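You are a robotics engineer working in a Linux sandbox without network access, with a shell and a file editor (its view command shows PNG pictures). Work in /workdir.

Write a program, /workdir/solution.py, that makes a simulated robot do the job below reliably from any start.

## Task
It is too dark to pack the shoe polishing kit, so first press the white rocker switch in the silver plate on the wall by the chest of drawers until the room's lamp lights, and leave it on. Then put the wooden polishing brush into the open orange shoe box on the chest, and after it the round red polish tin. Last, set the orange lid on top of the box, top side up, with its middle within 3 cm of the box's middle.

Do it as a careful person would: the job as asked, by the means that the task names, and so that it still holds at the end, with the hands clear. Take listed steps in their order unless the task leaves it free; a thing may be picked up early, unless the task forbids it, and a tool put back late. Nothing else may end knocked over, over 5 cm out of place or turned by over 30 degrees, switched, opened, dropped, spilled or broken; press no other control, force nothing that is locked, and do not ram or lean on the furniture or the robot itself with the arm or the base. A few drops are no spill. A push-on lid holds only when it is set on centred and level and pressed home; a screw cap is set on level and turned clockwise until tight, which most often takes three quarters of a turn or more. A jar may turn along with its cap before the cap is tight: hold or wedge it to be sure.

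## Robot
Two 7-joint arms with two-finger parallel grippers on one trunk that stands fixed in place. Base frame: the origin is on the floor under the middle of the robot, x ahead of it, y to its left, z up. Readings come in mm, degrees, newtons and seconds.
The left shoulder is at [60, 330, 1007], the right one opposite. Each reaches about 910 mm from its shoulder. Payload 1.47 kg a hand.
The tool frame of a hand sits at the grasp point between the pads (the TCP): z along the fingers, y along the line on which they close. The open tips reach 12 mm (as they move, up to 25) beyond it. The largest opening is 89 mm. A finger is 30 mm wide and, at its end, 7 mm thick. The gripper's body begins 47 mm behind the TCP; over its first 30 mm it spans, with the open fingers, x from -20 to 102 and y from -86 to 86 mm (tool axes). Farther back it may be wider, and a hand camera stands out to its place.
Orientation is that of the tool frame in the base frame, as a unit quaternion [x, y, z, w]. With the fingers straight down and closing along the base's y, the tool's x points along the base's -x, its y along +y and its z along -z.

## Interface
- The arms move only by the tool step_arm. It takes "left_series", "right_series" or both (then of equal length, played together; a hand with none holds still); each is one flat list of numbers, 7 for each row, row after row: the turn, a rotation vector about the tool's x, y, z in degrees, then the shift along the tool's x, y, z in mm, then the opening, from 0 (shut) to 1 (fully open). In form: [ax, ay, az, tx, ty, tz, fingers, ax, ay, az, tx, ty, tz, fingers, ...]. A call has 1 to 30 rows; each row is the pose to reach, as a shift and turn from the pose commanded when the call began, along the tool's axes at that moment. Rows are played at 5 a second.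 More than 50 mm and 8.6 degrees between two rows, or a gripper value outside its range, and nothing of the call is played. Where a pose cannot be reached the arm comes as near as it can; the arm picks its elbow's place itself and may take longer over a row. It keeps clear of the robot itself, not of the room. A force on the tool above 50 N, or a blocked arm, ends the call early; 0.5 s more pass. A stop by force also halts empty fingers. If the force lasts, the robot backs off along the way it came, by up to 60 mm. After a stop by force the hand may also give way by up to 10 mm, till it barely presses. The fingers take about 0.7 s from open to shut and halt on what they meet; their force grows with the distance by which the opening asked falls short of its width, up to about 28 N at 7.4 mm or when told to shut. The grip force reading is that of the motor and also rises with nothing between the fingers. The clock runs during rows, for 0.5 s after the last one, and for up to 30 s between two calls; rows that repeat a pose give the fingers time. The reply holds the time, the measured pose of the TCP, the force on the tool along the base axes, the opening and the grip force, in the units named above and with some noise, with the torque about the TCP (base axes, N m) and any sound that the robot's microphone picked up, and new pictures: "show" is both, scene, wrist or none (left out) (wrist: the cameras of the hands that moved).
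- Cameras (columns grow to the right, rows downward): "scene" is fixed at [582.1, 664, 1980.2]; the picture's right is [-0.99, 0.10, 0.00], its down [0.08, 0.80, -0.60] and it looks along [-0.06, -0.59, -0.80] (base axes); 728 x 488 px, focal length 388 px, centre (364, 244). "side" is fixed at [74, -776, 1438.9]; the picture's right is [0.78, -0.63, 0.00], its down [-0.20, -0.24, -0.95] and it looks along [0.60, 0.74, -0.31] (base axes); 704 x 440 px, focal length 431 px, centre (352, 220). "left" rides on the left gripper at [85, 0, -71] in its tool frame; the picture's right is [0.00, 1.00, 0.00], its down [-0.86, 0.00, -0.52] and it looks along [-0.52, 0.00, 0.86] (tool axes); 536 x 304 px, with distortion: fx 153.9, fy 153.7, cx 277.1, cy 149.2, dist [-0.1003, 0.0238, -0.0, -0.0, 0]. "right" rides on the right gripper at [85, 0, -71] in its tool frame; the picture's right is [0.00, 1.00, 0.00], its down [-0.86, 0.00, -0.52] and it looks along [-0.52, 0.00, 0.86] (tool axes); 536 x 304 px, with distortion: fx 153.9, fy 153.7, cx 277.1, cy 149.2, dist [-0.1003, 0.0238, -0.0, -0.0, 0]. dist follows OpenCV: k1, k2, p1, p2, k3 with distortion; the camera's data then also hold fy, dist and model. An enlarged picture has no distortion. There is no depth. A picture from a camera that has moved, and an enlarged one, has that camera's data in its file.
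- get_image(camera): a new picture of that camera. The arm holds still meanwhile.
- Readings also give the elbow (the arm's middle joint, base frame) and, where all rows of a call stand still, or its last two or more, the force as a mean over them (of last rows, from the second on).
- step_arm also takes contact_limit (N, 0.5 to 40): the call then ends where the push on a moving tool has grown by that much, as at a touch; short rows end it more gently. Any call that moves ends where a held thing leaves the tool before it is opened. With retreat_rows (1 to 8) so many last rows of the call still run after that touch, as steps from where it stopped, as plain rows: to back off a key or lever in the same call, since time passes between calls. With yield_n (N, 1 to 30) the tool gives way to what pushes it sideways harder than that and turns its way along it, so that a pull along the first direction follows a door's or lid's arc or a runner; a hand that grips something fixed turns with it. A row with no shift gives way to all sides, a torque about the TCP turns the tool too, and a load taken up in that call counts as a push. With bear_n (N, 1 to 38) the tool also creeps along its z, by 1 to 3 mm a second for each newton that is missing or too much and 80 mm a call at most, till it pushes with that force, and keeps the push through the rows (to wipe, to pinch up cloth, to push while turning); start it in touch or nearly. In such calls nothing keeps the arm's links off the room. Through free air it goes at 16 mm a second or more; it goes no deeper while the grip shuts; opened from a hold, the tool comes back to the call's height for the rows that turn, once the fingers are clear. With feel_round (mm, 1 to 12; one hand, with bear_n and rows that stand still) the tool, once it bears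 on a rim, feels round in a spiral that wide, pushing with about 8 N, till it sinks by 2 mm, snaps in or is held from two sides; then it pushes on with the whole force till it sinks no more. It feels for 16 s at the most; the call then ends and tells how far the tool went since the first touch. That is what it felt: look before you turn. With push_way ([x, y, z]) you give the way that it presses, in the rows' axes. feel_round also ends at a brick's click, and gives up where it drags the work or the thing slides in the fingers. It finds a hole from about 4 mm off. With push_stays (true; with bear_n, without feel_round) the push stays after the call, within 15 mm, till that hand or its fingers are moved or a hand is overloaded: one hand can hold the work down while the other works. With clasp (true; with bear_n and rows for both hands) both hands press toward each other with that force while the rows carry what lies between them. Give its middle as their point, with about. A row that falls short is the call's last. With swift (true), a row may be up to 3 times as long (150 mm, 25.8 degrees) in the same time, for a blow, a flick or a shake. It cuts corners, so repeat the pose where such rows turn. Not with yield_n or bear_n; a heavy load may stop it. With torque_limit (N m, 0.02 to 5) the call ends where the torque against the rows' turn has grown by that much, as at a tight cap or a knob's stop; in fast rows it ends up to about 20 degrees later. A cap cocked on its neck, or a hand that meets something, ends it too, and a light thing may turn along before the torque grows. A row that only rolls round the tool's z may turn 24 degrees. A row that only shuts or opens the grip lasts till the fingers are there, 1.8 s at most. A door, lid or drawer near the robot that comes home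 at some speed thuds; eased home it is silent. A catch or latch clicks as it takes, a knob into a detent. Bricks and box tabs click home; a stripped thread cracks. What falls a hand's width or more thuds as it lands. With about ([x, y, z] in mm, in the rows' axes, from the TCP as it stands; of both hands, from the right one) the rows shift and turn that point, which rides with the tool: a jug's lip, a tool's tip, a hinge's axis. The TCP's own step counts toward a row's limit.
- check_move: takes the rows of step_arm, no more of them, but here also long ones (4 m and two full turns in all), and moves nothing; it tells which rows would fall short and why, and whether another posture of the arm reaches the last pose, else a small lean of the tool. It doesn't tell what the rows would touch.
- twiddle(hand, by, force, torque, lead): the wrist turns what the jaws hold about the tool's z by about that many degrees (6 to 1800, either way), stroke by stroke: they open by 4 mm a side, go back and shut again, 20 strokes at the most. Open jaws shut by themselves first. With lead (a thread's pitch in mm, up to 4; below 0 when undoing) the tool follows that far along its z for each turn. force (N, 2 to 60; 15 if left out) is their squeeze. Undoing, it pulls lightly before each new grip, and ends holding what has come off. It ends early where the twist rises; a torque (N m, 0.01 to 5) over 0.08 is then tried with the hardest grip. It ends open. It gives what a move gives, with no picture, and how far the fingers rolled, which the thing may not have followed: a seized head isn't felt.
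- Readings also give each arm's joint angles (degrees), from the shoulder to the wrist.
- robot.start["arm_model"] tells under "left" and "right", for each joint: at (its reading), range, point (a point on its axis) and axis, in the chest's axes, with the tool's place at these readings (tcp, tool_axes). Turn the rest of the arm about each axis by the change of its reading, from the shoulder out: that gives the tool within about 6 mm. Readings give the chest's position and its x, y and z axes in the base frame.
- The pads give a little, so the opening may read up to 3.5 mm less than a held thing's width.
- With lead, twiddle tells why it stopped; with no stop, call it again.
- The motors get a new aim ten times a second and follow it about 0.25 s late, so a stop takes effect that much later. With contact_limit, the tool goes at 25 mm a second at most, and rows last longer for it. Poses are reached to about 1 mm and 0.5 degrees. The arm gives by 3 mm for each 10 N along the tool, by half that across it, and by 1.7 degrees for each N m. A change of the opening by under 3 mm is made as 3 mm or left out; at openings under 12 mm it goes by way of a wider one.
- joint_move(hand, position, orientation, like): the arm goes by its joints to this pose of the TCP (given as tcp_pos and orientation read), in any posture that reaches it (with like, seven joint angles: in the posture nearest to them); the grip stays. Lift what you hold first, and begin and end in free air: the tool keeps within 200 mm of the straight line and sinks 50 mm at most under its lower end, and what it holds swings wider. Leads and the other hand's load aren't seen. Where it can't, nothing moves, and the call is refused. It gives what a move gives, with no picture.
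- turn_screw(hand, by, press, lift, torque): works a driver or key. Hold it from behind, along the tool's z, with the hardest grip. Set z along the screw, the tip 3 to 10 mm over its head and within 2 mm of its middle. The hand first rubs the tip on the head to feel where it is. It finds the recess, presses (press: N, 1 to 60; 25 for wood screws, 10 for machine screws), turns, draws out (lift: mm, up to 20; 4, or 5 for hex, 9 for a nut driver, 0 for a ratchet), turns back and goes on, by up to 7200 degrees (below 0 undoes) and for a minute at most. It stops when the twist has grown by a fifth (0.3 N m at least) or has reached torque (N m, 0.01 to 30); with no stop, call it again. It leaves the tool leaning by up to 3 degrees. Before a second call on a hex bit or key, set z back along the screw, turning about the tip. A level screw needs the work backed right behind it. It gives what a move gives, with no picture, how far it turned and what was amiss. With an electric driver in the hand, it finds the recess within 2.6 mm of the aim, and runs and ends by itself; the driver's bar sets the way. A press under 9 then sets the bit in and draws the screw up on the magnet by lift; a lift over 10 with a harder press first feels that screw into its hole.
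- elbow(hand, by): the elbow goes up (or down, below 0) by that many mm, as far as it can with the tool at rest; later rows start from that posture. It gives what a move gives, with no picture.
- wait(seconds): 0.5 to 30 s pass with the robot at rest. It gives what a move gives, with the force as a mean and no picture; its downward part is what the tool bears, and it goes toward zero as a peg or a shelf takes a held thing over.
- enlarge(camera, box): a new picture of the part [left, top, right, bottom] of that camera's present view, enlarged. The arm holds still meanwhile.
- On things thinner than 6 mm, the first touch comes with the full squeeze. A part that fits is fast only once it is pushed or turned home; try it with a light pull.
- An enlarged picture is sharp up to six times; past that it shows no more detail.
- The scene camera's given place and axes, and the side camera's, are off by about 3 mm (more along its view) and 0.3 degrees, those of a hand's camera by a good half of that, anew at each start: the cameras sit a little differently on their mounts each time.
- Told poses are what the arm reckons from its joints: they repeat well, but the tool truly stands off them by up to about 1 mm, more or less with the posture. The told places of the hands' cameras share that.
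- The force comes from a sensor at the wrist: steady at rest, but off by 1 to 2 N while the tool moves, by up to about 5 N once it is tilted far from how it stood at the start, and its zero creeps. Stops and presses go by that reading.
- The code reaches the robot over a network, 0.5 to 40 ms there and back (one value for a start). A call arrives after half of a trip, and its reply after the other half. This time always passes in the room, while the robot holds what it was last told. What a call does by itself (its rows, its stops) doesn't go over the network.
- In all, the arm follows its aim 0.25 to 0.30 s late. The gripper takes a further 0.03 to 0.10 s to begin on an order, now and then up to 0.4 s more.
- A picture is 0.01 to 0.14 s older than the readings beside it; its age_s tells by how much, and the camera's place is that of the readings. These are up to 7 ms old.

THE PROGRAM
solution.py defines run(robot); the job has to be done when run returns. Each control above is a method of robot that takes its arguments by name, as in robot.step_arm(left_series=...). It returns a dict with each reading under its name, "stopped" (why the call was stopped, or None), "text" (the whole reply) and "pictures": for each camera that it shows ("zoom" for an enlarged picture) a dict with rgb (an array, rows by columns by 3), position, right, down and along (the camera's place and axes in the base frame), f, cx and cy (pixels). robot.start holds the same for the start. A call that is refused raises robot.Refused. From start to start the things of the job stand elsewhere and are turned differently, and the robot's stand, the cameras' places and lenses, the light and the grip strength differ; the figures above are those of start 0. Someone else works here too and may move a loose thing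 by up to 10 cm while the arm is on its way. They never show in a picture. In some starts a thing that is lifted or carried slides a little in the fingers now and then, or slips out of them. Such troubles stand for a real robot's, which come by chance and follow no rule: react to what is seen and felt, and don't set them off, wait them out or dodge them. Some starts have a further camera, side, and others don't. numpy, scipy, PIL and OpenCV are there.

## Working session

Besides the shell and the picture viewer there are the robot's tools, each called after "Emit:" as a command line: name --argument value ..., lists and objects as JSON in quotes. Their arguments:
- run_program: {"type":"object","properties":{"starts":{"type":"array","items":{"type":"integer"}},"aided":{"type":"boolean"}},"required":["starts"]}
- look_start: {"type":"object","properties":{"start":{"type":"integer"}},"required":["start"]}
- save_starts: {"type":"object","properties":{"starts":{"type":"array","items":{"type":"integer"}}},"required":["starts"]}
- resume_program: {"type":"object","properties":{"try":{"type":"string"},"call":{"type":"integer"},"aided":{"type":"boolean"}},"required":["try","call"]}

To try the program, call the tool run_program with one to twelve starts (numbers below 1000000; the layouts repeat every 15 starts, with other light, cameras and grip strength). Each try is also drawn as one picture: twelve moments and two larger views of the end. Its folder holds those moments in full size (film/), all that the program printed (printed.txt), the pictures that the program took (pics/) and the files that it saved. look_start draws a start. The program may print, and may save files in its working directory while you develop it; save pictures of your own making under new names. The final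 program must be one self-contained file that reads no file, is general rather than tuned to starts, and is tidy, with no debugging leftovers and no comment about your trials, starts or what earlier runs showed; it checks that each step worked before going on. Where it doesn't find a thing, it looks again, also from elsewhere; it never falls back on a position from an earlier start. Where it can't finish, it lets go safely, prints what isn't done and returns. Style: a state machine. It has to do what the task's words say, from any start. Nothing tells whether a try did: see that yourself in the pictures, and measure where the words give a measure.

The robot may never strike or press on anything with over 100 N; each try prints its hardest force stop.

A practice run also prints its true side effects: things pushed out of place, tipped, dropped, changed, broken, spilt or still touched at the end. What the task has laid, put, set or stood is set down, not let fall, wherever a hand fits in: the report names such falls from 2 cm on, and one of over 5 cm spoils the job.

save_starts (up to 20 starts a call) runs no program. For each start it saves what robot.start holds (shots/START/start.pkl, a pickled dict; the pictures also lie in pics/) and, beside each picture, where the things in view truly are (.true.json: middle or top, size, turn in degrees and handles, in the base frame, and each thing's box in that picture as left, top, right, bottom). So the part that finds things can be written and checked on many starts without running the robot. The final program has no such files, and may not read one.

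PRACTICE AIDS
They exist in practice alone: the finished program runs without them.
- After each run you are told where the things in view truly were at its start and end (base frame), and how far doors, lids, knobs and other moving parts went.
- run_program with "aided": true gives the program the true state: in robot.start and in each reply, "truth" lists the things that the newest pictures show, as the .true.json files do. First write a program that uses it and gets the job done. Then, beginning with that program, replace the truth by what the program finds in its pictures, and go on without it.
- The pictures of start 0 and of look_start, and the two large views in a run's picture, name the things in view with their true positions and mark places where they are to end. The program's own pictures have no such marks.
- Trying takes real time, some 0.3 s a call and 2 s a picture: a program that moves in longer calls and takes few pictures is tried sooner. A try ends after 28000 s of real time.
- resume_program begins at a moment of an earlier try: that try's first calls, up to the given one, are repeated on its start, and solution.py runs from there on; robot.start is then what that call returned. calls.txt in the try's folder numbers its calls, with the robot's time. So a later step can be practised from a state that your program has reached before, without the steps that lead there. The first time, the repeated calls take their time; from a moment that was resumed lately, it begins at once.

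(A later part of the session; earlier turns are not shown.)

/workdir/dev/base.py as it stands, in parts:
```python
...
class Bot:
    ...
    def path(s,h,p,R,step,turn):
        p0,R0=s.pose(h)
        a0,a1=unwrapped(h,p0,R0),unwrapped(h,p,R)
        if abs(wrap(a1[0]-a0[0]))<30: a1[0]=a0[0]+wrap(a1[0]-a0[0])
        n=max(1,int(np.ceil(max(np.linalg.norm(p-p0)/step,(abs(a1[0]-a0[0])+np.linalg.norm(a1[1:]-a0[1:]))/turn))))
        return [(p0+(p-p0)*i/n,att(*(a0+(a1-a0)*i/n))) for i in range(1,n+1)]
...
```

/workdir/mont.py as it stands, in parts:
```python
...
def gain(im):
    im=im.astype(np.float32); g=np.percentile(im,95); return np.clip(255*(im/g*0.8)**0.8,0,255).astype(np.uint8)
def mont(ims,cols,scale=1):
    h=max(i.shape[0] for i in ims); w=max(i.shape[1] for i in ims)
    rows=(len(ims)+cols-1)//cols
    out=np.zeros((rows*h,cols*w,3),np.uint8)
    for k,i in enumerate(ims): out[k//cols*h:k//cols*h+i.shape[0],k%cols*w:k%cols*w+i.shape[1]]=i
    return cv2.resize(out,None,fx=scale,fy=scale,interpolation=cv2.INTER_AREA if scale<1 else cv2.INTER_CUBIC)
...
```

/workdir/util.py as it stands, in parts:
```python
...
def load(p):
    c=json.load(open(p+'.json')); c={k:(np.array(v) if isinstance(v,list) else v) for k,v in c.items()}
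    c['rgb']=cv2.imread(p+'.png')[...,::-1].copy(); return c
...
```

```bash
cd /workdir; ls; ls dev runs; cat dev/base.py; cat dev/kin.py
```

```text
dev
m.png
m2.png
mm.py
mont.py
ov.py
pics
runs
shots
solution.py
start0
util.py
dev:
base.py
e1.py
e2.py
e3.py
e4.py
e5.py
e6.py
e7.py
kin.py
t1.py

runs:
002_start4
003_start13
004_start13
005_start13
006_start4
007_start4
008_start4
009_start4
010_start4
011_start0
011_start1
011_start10
011_start11
011_start12
011_start2
011_start3
011_start5
011_start6
011_start7
011_start8
011_start9
import pickle, time
import numpy as np, cv2
from scipy.spatial.transform import Rotation as Rot
np.set_printoptions(suppress=True,precision=1,linewidth=150)
def unit(v):
    v=np.asarray(v,float); return v/np.linalg.norm(v)
def frame(z,y):
    z=unit(z); y=np.asarray(y,float); y=unit(y-z*(y@z)); return np.column_stack([np.cross(y,z),y,z])
DOWN=np.diag([1.,-1,-1])
def rz(a): return Rot.from_euler('z',a,degrees=True).as_matrix()
def att(spin,lx=0,ly=0):
    """fingers down, camera toward azimuth spin, then the fingers swung by (lx,ly) degrees toward x and y"""
    return Rot.from_rotvec([ly,-lx,0],degrees=True).as_matrix()@rz(spin)@DOWN
def unatt(R):
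    z=R[:,2]; h=np.hypot(z[0],z[1]); l=z[:2]/max(h,1e-9)*np.degrees(np.arctan2(h,-z[2]))
    x=Rot.from_rotvec([-l[1],l[0],0],degrees=True).apply(R[:,0])
    return np.array([np.degrees(np.arctan2(x[1],x[0])),*l])
SH={'left':np.array([60,330.]),'right':np.array([60,-330.])}
def wrap(a): return (a+180)%360-180
def unwrapped(h,p,R):
    a=unatt(R); w=(p-247*R[:,2])[:2]-SH[h]; az=np.degrees(np.arctan2(w[1],w[0]))
    a[0]=az+wrap(a[0]-az); return a
class Bot:
    def __init__(s,robot):
        s.r=robot; s.last=robot.start; s.grip={h:min(1,robot.start.get(h+'_grip_width',89)/88.8) for h in SH}; s.n=0
    def pose(s,h):
        return np.array(s.last[h+'_tcp_pos'],float), Rot.from_quat(s.last[h+'_orientation']).as_matrix()
    def call(s,name,**k):
        r=getattr(s.r,name)(**k)
        if 'left_tcp_pos' in r: s.last=r
        return r
    def path(s,h,p,R,step,turn):
        p0,R0=s.pose(h)
        a0,a1=unwrapped(h,p0,R0),unwrapped(h,p,R)
        if abs(wrap(a1[0]-a0[0]))<30: a1[0]=a0[0]+wrap(a1[0]-a0[0])
        n=max(1,int(np.ceil(max(np.linalg.norm(p-p0)/step,(abs(a1[0]-a0[0])+np.linalg.norm(a1[1:]-a0[1:]))/turn))))
        return [(p0+(p-p0)*i/n,att(*(a0+(a1-a0)*i/n))) for i in range(1,n+1)]
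    def rows(s,h,poses):
        p0,R0=s.pose(h); rows=[]
        for p,R in poses: rows+=list(Rot.from_matrix(R0.T@R).as_rotvec(degrees=True))+list(R0.T@(p-p0))+[s.grip[h]]
        return [float(x) for x in rows]
    def move(s,h,p=None,R=None,g=None,step=40,turn=7.5,hold=0,**k):
        p0,R0=s.pose(h)
        p=p0 if p is None else np.array(p,float); R=R0 if R is None else R
        if g is not None: s.grip[h]=g
        P=s.path(h,p,R,step,turn); P+=[P[-1]]*hold
        for i in range(0,len(P),30):
            r=s.call('step_arm',**{h+'_series':s.rows(h,P[i:i+30])},**k)
            if r['stopped']: break
        p1,R1=s.pose(h)
        print(h,'->',p.round(1),'err',(p1-p).round(1),np.degrees(Rot.from_matrix(R1.T@R).magnitude()).round(1),'F',r[h+'_force'],'w',r[h+'_grip_width'],'q',np.round(r[h+'_joint angles']).astype(int),'t',r['time_s'],(r['stopped'] or '')[:90],r.get('heard',''))
        return r
    def save(s,name,r):
        pickle.dump(r,open(name+'.pkl','wb'))
    def zoom_at(s,cam,pt,half,name=None):
        c=s.call('get_image',camera=cam)['pictures'][cam]
        d=np.array(pt)-c['position']; z=d@c['along']
        x,y=d@c['right']/z,d@c['down']/z
        if 'dist' in c:
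            r2=x*x+y*y; f=1+c['dist'][0]*r2+c['dist'][1]*r2*r2; x*=f;y*=f
        u,v=c['cx']+c['f']*x,c['cy']+c['f']*y; hh=half*c['f']/z
        H,W=c['rgb'].shape[:2]
        try: r=s.call('enlarge',camera=cam,box=[int(max(0,u-hh)),int(max(0,v-hh)),int(min(W,u+hh)),int(min(H,v+hh))])
        except s.r.Refused as e: print(e); return
        if name: s.save(name,r)
        return r
def truth(r):
    return {t['name']:t for t in r['truth']}
CAM=np.array([85,0,-71.]); CAMR=np.array([[0,1,0],[-.856,0,-.517],[-.517,0,.856]]).T
def campose(pos,target,right):
    z=unit(np.array(target,float)-pos); r=np.array(right,float); r=unit(r-z*(r@z))
    R=np.column_stack([r,np.cross(z,r),z])@CAMR.T
    R=Rot.from_matrix(R).as_matrix()
    return np.array(pos)-R@CAM,R
def light(b,robot):
    T=truth(robot.start)
    sw=np.array(T['light switch rocker']['centre'])
    R=att(0,65)
    b.move('right',[400,-330,1300],att(0))
    b.move('right',[450,-330,1330],R)
    b.call('get_image',camera='right')
    b.move('right',sw+[-150,0,0],R,g=0)
    b.call('get_image',camera='right')
    b.move('right',sw+[-50,0,-20],R)
    b.move('right',sw+[-15,0,-20],R,step=3,contact_limit=8)
    b.move('right',[450,-330,1300],R,g=1)
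    return T
def show(b,names=('box lid','shoe box')):
    r=b.call('get_image',camera='scene'); T=truth(r)
    for n in names:
        if n in T: print('   ',n,*[v for k,v in T[n].items() if k in('centre','yaw','tilt','foot_top_z')])
    return T
def rep(b,r):
    for h in ('left','right'):
        p,R=b.pose(h); print('  ',h,p,unatt(R),'F',r[h+'_force'],np.round(r[h+'_joint angles']).astype(int))
    print('  ',r['time_s'],r['stopped'],r.get('heard',''),[k for k in r if not k.startswith(('left_','right_','chest','left j','right j')) and k not in ('stopped','text','truth','pictures','time_s')])
def carry(b,mid,shift,turn,n,hold=0,**k):
    rows={}
    for h in ('left','right'):
        p,R=b.pose(h); rr=[]
        for i in list(range(1,n+1))+[n]*hold: rr+=list(R.T@np.array([0,0,turn*i/n]))+list(R.T@(np.array(shift)*i/n))+[b.grip[h]]
        rows[h+'_series']=[float(x) for x in rr]
    p,R=b.pose('right')
    r=b.call('step_arm',**rows,about=[float(x) for x in R.T@(mid-p)],**k); rep(b,r); return r
def rigid(b,steps,**k):
    """steps: list of (pivot, shift, rotvec deg), all from the present pose"""
    pr,Rr=b.pose('right'); pl,Rl=b.pose('left'); mid=(pr+pl)/2
    rows={}
    for h in ('left','right'):
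        p,R=b.pose(h); rr=[]
        for piv,sh,rv in steps:
            Q=Rot.from_rotvec(rv,degrees=True); d=Q.apply(mid-piv)+piv+sh-mid
            rr+=list(R.T@np.array(rv,float))+list(R.T@d)+[b.grip[h]]
        rows[h+'_series']=[float(x) for x in rr]
    r=b.call('step_arm',**rows,about=[float(x) for x in Rr.T@(mid-pr)],clasp=True,bear_n=6,**k); rep(b,r); return r
class Kin:
    def __init__(s,start,h):
        m=start['arm_model'][h]; o=np.array(start['chest position'],float); A=np.array(start['chest axes'],float).T
        s.at=np.array(m['at']); s.lo,s.hi=np.array(m['range'],float).T
        s.pt=np.array(m['point'])@A.T+o; s.ax=np.array([unit(a) for a in m['axis']])@A.T
        s.tcp=A@m['tcp']+o; s.R=Rot.from_matrix(A@np.array(m['tool_axes']).T).as_matrix()
    def fk(s,q):
        Rs=Rot.from_rotvec(s.ax*np.radians(q-s.at)[:,None]).as_matrix()
        R=np.eye(3); t=np.zeros(3); P=np.empty((7,3)); A=np.empty((7,3))
        for i in range(7):
            P[i]=R@s.pt[i]+t; A[i]=R@s.ax[i]
            t=t+R@(s.pt[i]-Rs[i]@s.pt[i]); R=R@Rs[i]
        return R@s.tcp+t,R@s.R,P,A
    def ik(s,p,R,q,it=40,margin=3):
        q=np.array(q,float)
        for _ in range(it):
            p1,R1,P,A=s.fk(q)
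            e=np.r_[(p-p1)/300,Rot.from_matrix(R@R1.T).as_rotvec()]
            n=np.linalg.norm(e)
            if n<1e-3: break
            J=np.vstack([np.cross(A,p1-P).T/300,A.T])
            dq=J.T@np.linalg.solve(J@J.T+2e-3*np.eye(6),e*min(1,.4/n))
            q=np.clip(q+np.degrees(dq),s.lo+margin,s.hi-margin)
        return q,n*300
    def follow(s,q,poses):
        out=[]
        for p,R in poses:
            p0,R0,_,_=s.fk(q); rv=Rot.from_matrix(R0.T@R).as_rotvec()
            n=int(max(np.linalg.norm(p-p0)/40,np.degrees(np.linalg.norm(rv))/8))+1; worst=0
            for i in range(1,n+1):
                q,e=s.ik(p0+(p-p0)*i/n,R0@Rot.from_rotvec(rv*i/n).as_matrix(),q); worst=max(worst,e)
            out.append((q.copy(),worst))
        return out
```

```bash
cd /workdir; cat dev/e6.py; cat dev/e7.py; cat util.py mont.py mm.py ov.py
```

```text
def run(robot):
    b=Bot(robot)
    b.call('wait',seconds=.5)
    mid=lambda:(b.pose('left')[0]+b.pose('right')[0])/2
    for d in [(2,0,0),(-2,0,0),(0,2,0),(0,-2,0),(0,0,.7),(0,0,-.7),(2,2,.5),(-2,-2,-.5),(2,-2,-.5),(-2,2,.5),(-2,-2,.5),(2,2,-.5)]:
        print('=====',d)
        m0=mid()
        rigid(b,[(m0,np.array([d[0],d[1],0.]),[0,0,d[2]])]*2)
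        m0=mid(); corner=m0+[156,96,-18]   # rim bottom 5 above the box
        tilt=np.array([-3.,2,0]); out=np.array([3.5,3.5,0])
        st=[]
        for f in (.5,1,1): st.append((corner,out*f,tilt*f))
        for z in (-4,-8,-11,-11): st.append((corner,out+[0,0,z],tilt))
        for f in (.5,0,-.5,-.5): st.append((corner,out*f+[0,0,-11],tilt))
        for f in (.2,.4,.6,.8,1): st.append((corner,out*(-.5-.2*f)+[0,0,-11-f],tilt*[1,1-f,1]))
        for f in (.2,.4,.6,.8,1): st.append((corner,out*(-.7-.15*f)+[0,0,-12-f],tilt*[1-f,0,1]))
        for z in (-16,-19,-19): st.append((corner,out*-.85+[0,0,z],tilt*0))
        r=rigid(b,st)
        print('RES',d,mid()-m0,r['left_force'],r['right_force']); show(b)
        carry(b,mid(),[0,0,m0[2]-mid()[2]],0,5,clasp=True,bear_n=6); show(b)
def run(robot):
    b=Bot(robot)
    T=truth(robot.start)
    sw=np.array(T['light switch rocker']['centre'])
    D={'T':T}
    def shot(h,name,pt=None,half=0):
        D[name]=b.call('get_image',camera=h)['pictures'][h]
        if pt is not None:
            c=D[name]; d=np.array(pt)-c['position']; z=d@c['along']
            x,y=d@c['right']/z,d@c['down']/z
            r2=x*x+y*y; f=1+c['dist'][0]*r2+c['dist'][1]*r2*r2; x*=f;y*=f
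            u,v=c['cx']+c['f']*x,c['cy']+c['f']*y; hh=half*c['f']/z
            D[name+'_z']=b.call('enlarge',camera=h,box=[int(max(0,u-hh)),int(max(0,v-hh)),int(min(536,u+hh)),int(min(304,v+hh))])['pictures']['zoom']
    b.move('right',[400,-330,1300],att(0))
    b.move('right',[430,-330,1300],att(0,85)); shot('right','sw1',sw,70)
    R=att(0,65)
    b.move('right',sw+[-170,0,0],R); shot('right','sw2',sw,70)
    b.move('right',sw+[-50,0,-20],R,g=0)
    b.move('right',sw+[-15,0,-20],R,step=3,contact_limit=8)
    b.move('right',sw+[-170,0,0],R,g=1); shot('right','sw3')
    def look(h,pos):
        b.move(h,*campose(np.array(pos,float),np.array(pos)-[0,0,100],[0,-1,0]))
    look('right',[380,-130,1330]); shot('right','over')
    b.move('left',[350,400,1280],att(0))
    box,lid,br,tin=[np.array(T[n]['centre']) for n in ('shoe box','box lid','black polishing brush','sealed shoe polish tin')]
    look('right',box+[-100,0,370]); shot('right','box',box+[0,0,58],175)
    look('right',br+[-40,0,300]); shot('right','brush',br,100)
    look('right',tin+[-90,0,300]); shot('right','tin',tin,70)
    look('left',lid+[-60,30,350]); shot('left','lid',lid,150)
    pickle.dump(D,open('data.pkl','wb'))
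import json,cv2,numpy as np,pickle
def load(p):
    c=json.load(open(p+'.json')); c={k:(np.array(v) if isinstance(v,list) else v) for k,v in c.items()}
    c['rgb']=cv2.imread(p+'.png')[...,::-1].copy(); return c
def ray(c,u,v):
    x,y=(u-c['cx'])/c['f'],(v-c['cy'])/c.get('fy',c['f'])
    if 'dist' in c:
        xd,yd=x,y
        for _ in range(30):
            r2=x*x+y*y; f=1+c['dist'][0]*r2+c['dist'][1]*r2*r2; x,y=xd/f,yd/f
    return c['along']+x*c['right']+y*c['down']
def hit(c,u,v,ax,val):
    d=ray(c,u,v); return c['position']+d*(val-c['position'][ax])/d[ax]
def tri(obs):
    A=np.zeros((3,3)); b=np.zeros(3)
    for c,u,v in obs:
        d=ray(c,u,v); d/=np.linalg.norm(d); M=np.eye(3)-np.outer(d,d); A+=M; b+=M@c['position']
    return np.linalg.solve(A,b).round()
def proj(c,P):
    d=np.atleast_2d(P)-c['position']; z=d@c['along']; x,y=d@c['right']/z,d@c['down']/z
    if 'dist' in c:
        r2=x*x+y*y; f=1+c['dist'][0]*r2+c['dist'][1]*r2*r2; x*=f;y*=f
    return np.stack([c['cx']+c['f']*x,c['cy']+c.get('fy',c['f'])*y],-1)
import pickle, sys, cv2, numpy as np
def gain(im):
    im=im.astype(np.float32); g=np.percentile(im,95); return np.clip(255*(im/g*0.8)**0.8,0,255).astype(np.uint8)
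def mont(ims,cols,scale=1):
    h=max(i.shape[0] for i in ims); w=max(i.shape[1] for i in ims)
    rows=(len(ims)+cols-1)//cols
    out=np.zeros((rows*h,cols*w,3),np.uint8)
    for k,i in enumerate(ims): out[k//cols*h:k//cols*h+i.shape[0],k%cols*w:k%cols*w+i.shape[1]]=i
    return cv2.resize(out,None,fx=scale,fy=scale,interpolation=cv2.INTER_AREA if scale<1 else cv2.INTER_CUBIC)
if __name__=='__main__':
    ims=[gain(pickle.load(open(f'shots/{i}/start.pkl','rb'))['pictures']['scene']['rgb']) for i in range(12)]
    cv2.imwrite('m.png',mont(ims,3,0.8)[...,::-1])
    ims=[gain(pickle.load(open(f'shots/{i}/start.pkl','rb'))['pictures']['side']['rgb']) for i in range(6)]
    cv2.imwrite('m2.png',mont(ims,3,0.8)[...,::-1])
import sys,cv2,numpy as np
from mont import mont,gain
out,cols,scale=sys.argv[1],int(sys.argv[2]),float(sys.argv[3])
ims=[]
for f in sys.argv[4:]:
    im=cv2.imread(f)
    if np.percentile(im,90)<110: im=gain(im)
    im=im.copy(); cv2.putText(im,'/'.join(f.split('/')[-3::2]),(4,14),0,0.45,(255,0,255),1)
    ims.append(im)
cv2.imwrite(out,mont(ims,cols,scale))
import pickle, json, glob, sys
import numpy as np
for i in range(20):
    s=pickle.load(open(f'shots/{i}/start.pkl','rb'))
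    th={}
    for f in glob.glob(f'shots/{i}/pics/*.true.json'):
        for t in json.load(open(f))['things']: th[t['name']]=t
    print('==',i,list(s['pictures']), s['left_tcp_pos'], s['right_tcp_pos'], s['chest position'], s['pictures']['scene']['position'], s['pictures']['scene']['along'],s['pictures']['scene']['f'],s['pictures']['scene']['rgb'].shape, s['pictures']['left']['f'], s['pictures']['left']['rgb'].shape)
    for n,t in sorted(th.items()):
        print('   ',n,{k:v for k,v in t.items() if k not in('name','box','moves')})
```

```bash
cd /workdir; cat > dev/dat.py <<'E'
import pickle,glob,re,numpy as np
S=[0,1,2,3,5,6,7,8,9,10,11,12]
D={s:pickle.load(open(f'/workdir/runs/011_start{s}/data.pkl','rb')) for s in S}
E
python -c "
import sys; sys.path.insert(0,'dev')
from dat import *
from mont import *
for k in ['sw1','sw2_z','over','box']:
    ims=[D[s][k]['rgb'] for s in S]
    if k.startswith('sw'): ims=[gain(i) for i in ims]
    cv2.imwrite(f'v_{k}.png',mont(ims,3,1)[...,::-1])
print({k:v for k,v in D[0]['box'].items() if k!='rgb'})
print({k:v for k,v in D[0]['box_z'].items() if k!='rgb'})
for s in S: print(s,[ (k,int(np.median(D[s][k]['rgb']))) for k in ['sw1','sw2','sw3','over','box']])
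"
```

```text
{'position': array([ 522.1,   29.1, 1288.5]), 'right': array([ 2.0e-04, -1.0e+00,  1.2e-03]), 'down': array([-1.e+00, -2.e-04,  4.e-04]), 'along': array([-4.0e-04, -1.2e-03, -1.0e+00]), 'f': 153.9, 'cx': 277.1, 'cy': 149.2, 'fy': 153.7, 'dist': array([-0.1003,  0.0238, -0.    , -0.    ,  0.    ]), 'model': 'radial', 'age_s': 0.022}
{'position': array([ 522.1,   29.1, 1288.5]), 'right': array([ 2.0e-04, -1.0e+00,  1.2e-03]), 'down': array([-1.e+00, -2.e-04,  5.e-04]), 'along': array([-5.0e-04, -1.2e-03, -1.0e+00]), 'f': 251.9, 'cx': 269.9, 'cy': 243.7, 'age_s': 0.032}
0 [('sw1', 55), ('sw2', 50), ('sw3', 130), ('over', 100), ('box', 94)]
1 [('sw1', 57), ('sw2', 52), ('sw3', 135), ('over', 100), ('box', 82)]
2 [('sw1', 66), ('sw2', 52), ('sw3', 124), ('over', 109), ('box', 102)]
3 [('sw1', 61), ('sw2', 57), ('sw3', 139), ('over', 102), ('box', 100)]
5 [('sw1', 71), ('sw2', 64), ('sw3', 168), ('over', 131), ('box', 109)]
6 [('sw1', 66), ('sw2', 62), ('sw3', 149), ('over', 124), ('box', 117)]
7 [('sw1', 59), ('sw2', 56), ('sw3', 138), ('over', 98), ('box', 84)]
8 [('sw1', 68), ('sw2', 66), ('sw3', 179), ('over', 126), ('box', 95)]
9 [('sw1', 61), ('sw2', 57), ('sw3', 145), ('over', 110), ('box', 96)]
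10 [('sw1', 58), ('sw2', 52), ('sw3', 131), ('over', 113), ('box', 89)]
11 [('sw1', 77), ('sw2', 63), ('sw3', 160), ('over', 111), ('box', 112)]
12 [('sw1', 60), ('sw2', 52), ('sw3', 153), ('over', 101), ('box', 90)]
```

View /workdir/v_sw1.png

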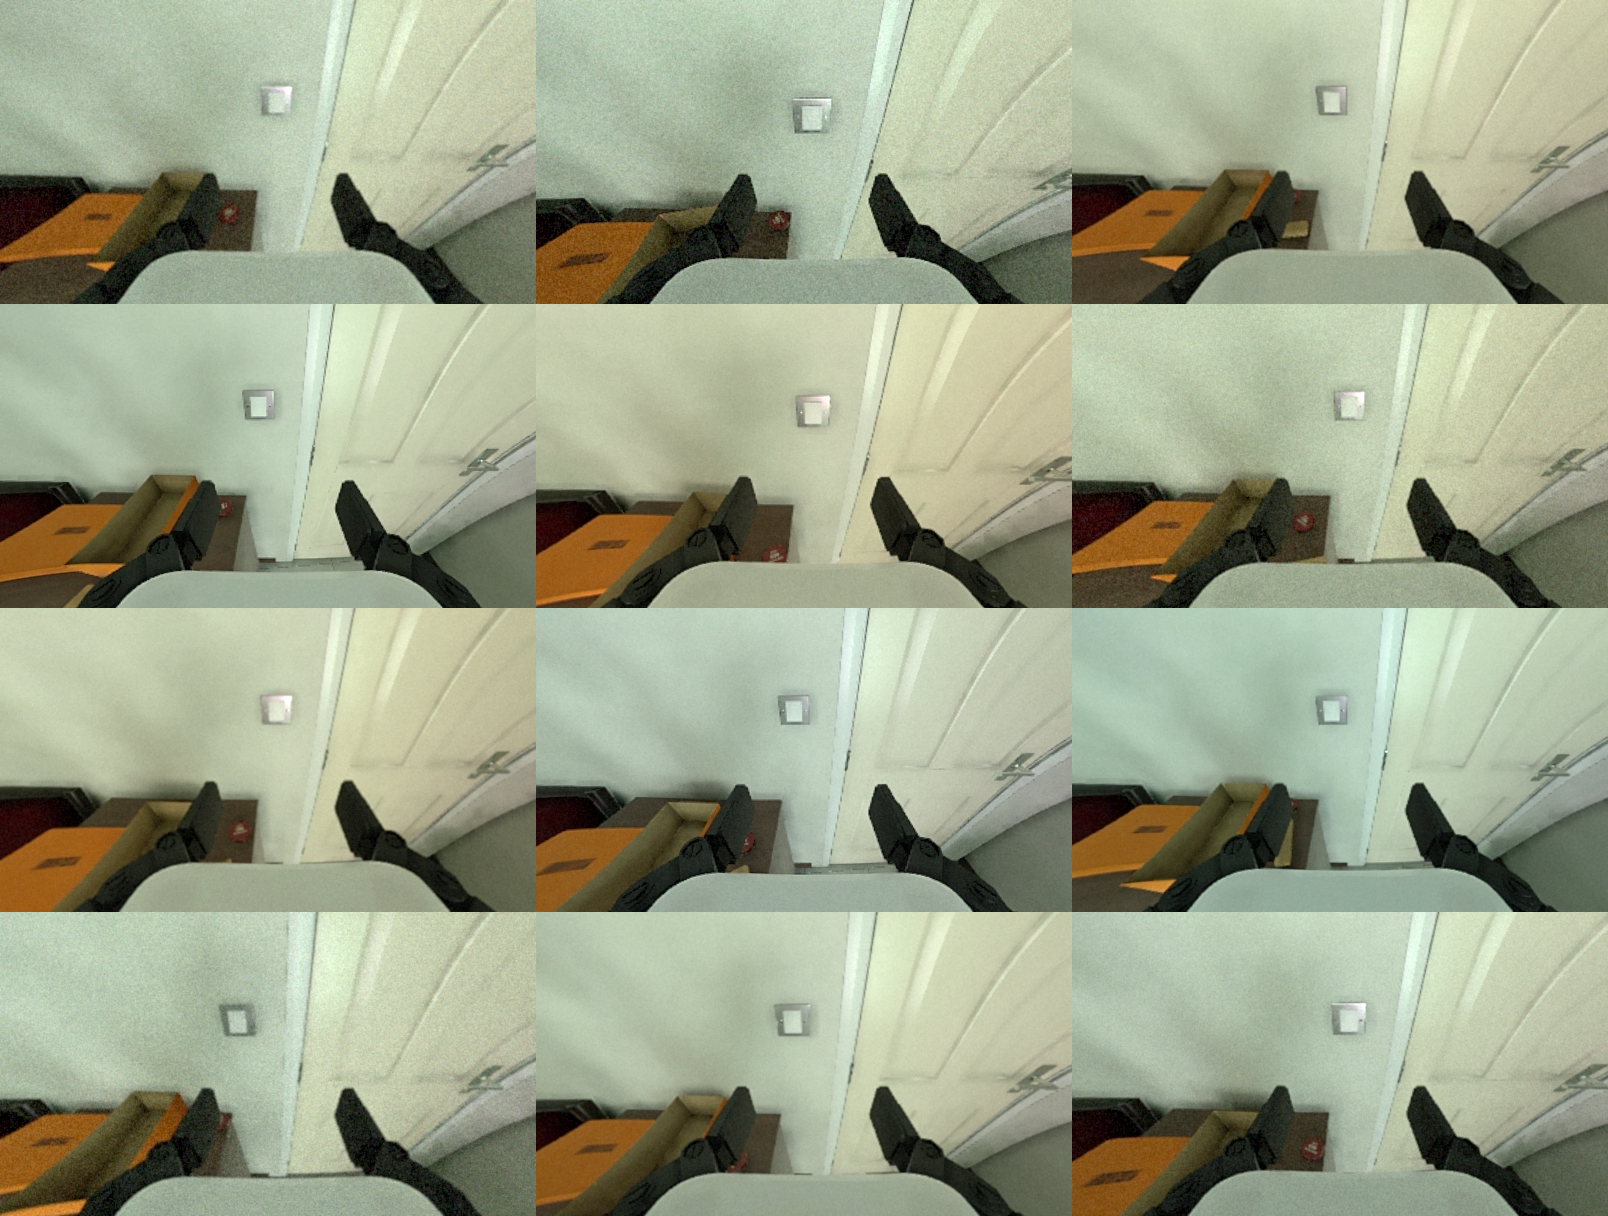

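View /workdir/v_over.png

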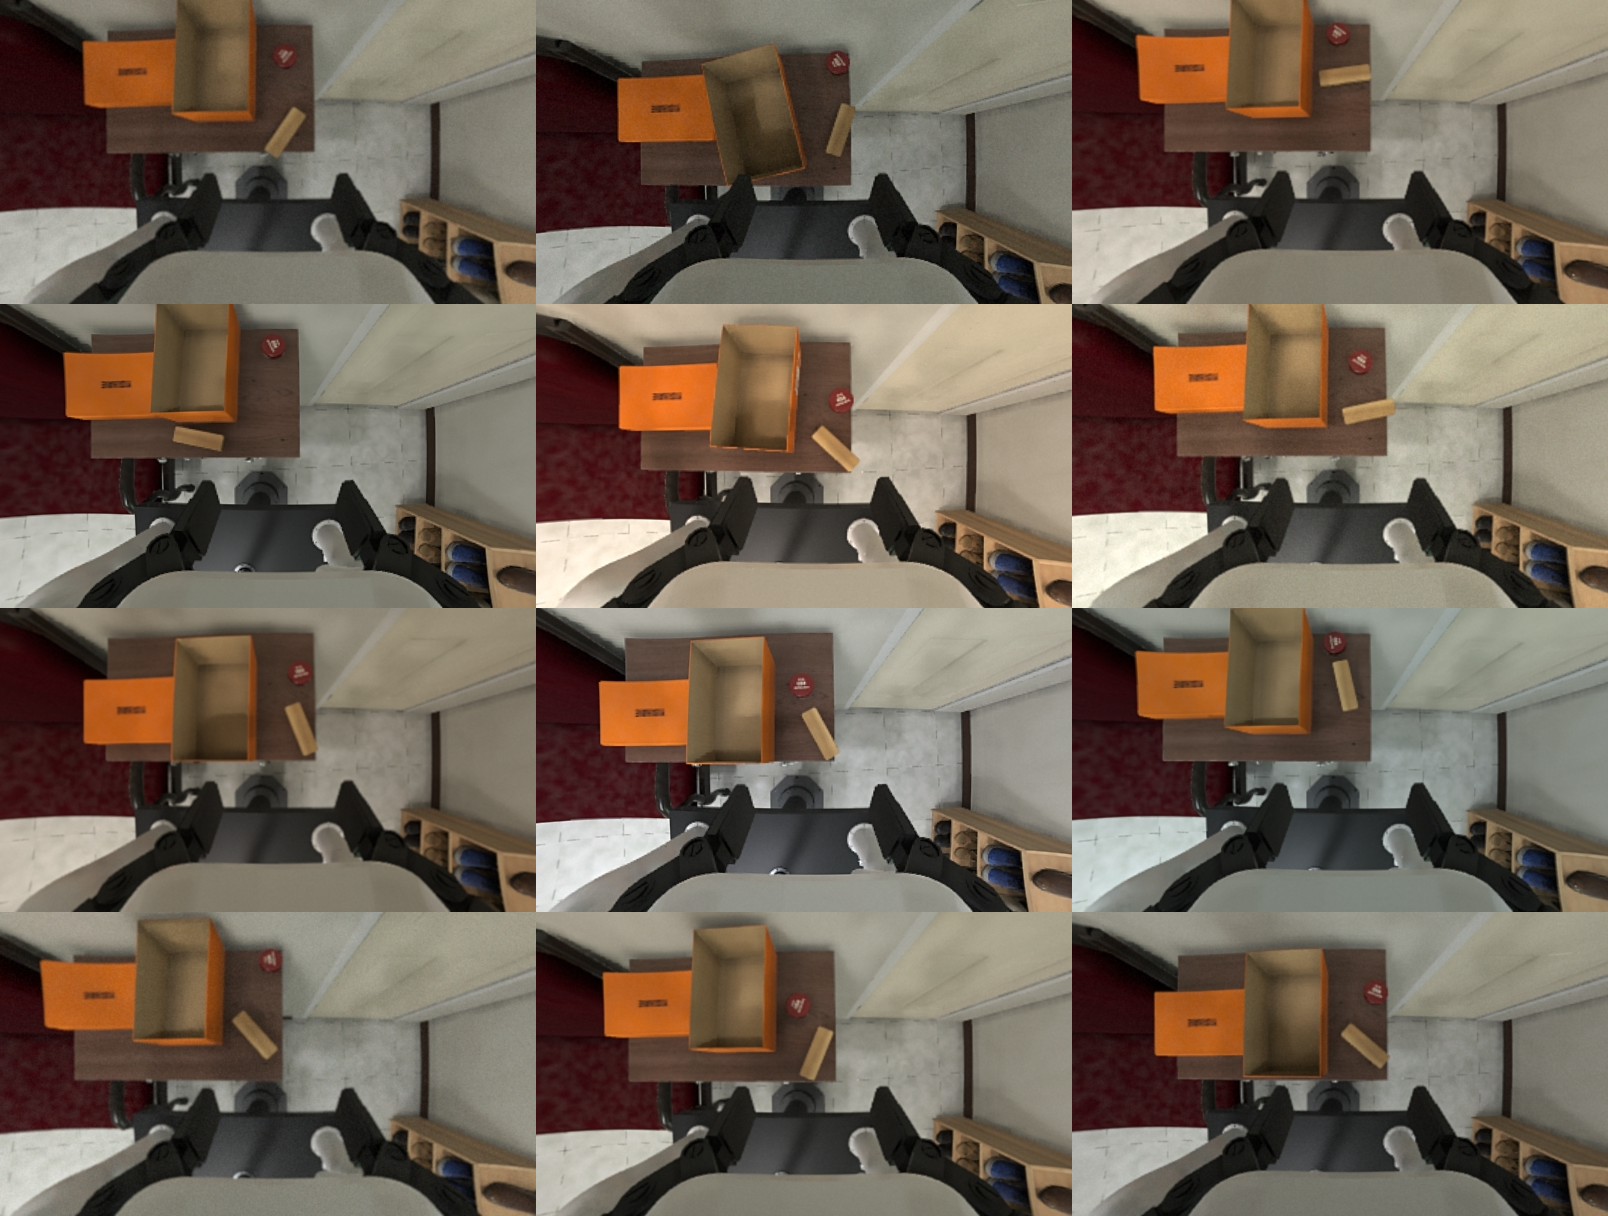

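View /workdir/v_box.png

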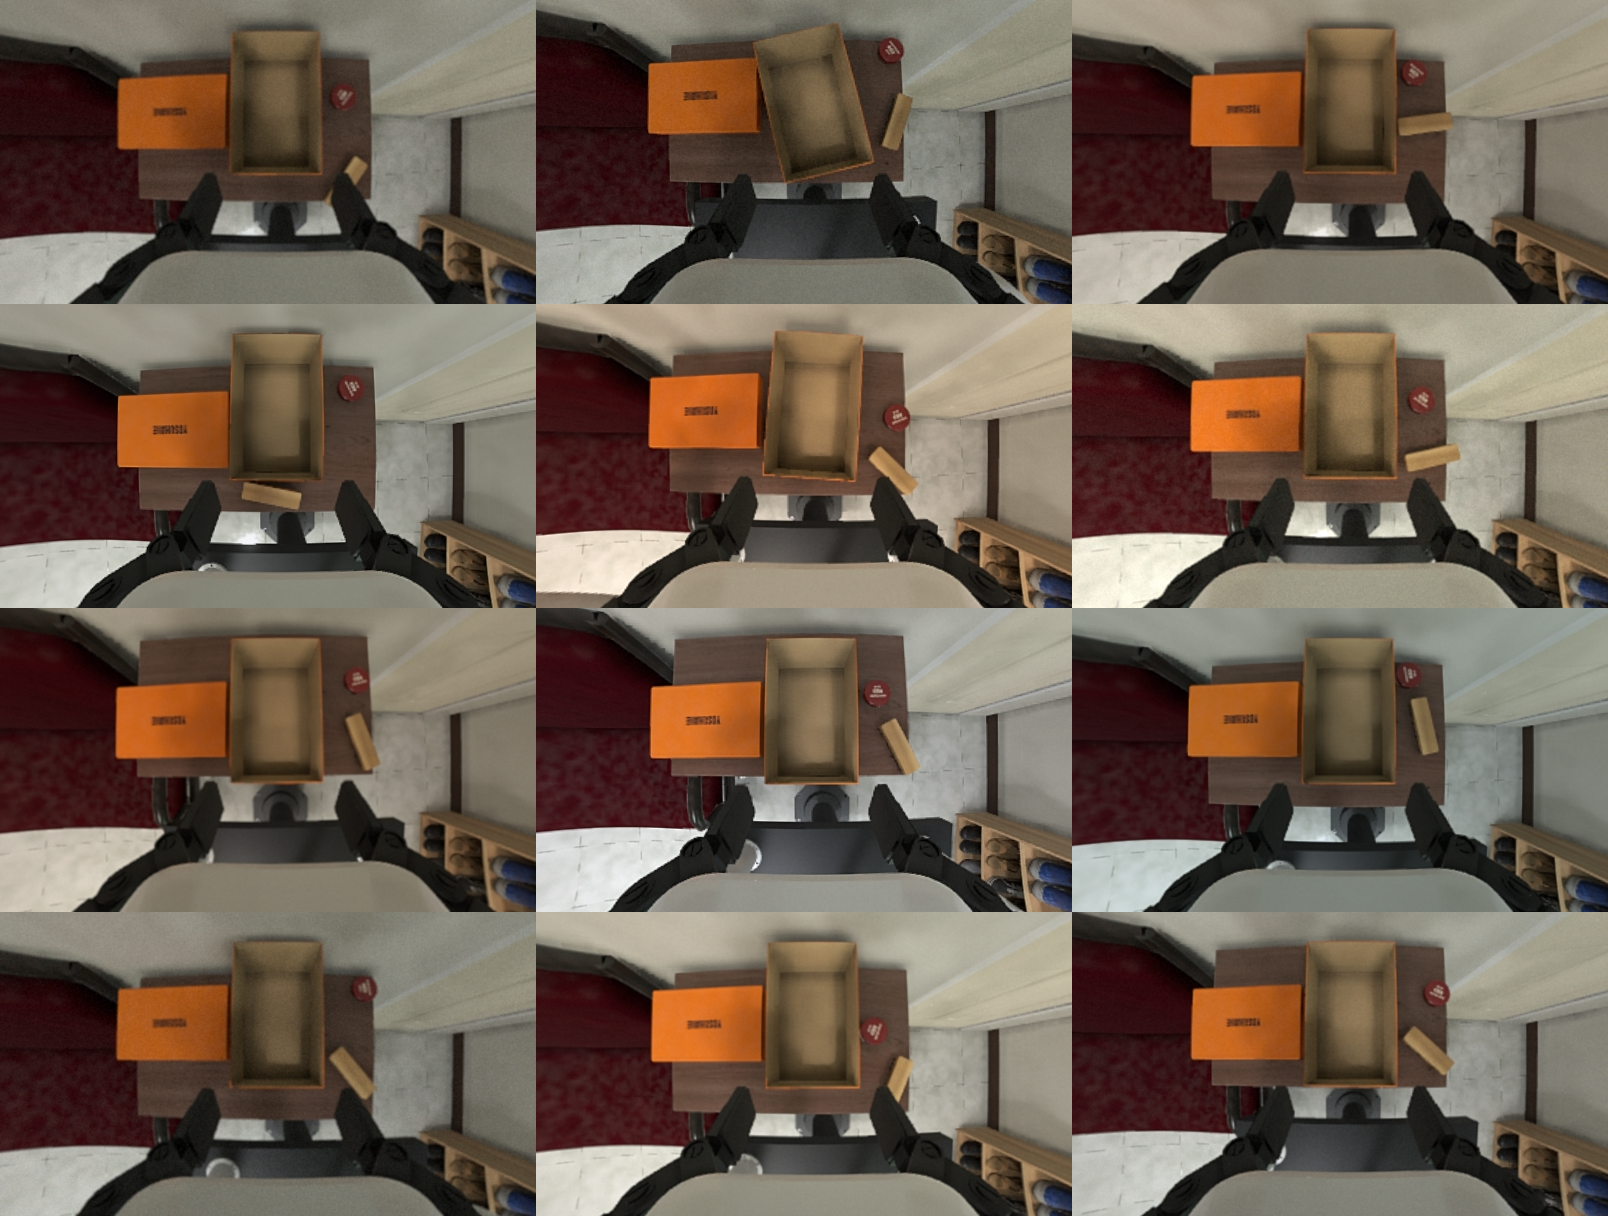

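```bash
cd /workdir; python -c "
import sys; sys.path.insert(0,'dev')
from dat import *
from mont import *
for k in ['sw1_z','sw2_z','box_z','brush_z','tin_z','lid_z']:
    ims=[D[s][k]['rgb'] for s in S]
    print(k,[i.shape[:2] for i in ims])
    if k.startswith('sw'): ims=[gain(i) for i in ims]
    cv2.imwrite(f'v_{k}.png',mont(ims,4,.7)[...,::-1])
"
```

```text
sw1_z [(306, 536), (306, 536), (306, 536), (306, 536), (306, 536), (306, 536), (306, 536), (306, 536), (306, 536), (306, 536), (306, 536), (306, 536)]
sw2_z [(306, 536), (306, 536), (306, 536), (306, 536), (306, 536), (306, 536), (306, 536), (306, 536), (306, 536), (306, 536), (306, 536), (306, 536)]
box_z [(306, 536), (306, 536), (306, 536), (306, 536), (306, 536), (306, 536), (306, 536), (306, 536), (306, 536), (306, 536), (306, 536), (306, 536)]
brush_z [(306, 536), (306, 536), (306, 536), (306, 536), (306, 536), (306, 536), (306, 536), (306, 536), (306, 536), (306, 536), (306, 536), (306, 536)]
tin_z [(306, 536), (306, 536), (306, 536), (306, 536), (306, 536), (306, 536), (306, 536), (306, 536), (306, 536), (306, 536), (306, 536), (306, 536)]
lid_z [(306, 536), (306, 536), (306, 536), (306, 536), (306, 536), (306, 536), (306, 536), (306, 536), (306, 536), (306, 536), (306, 536), (306, 536)]
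```

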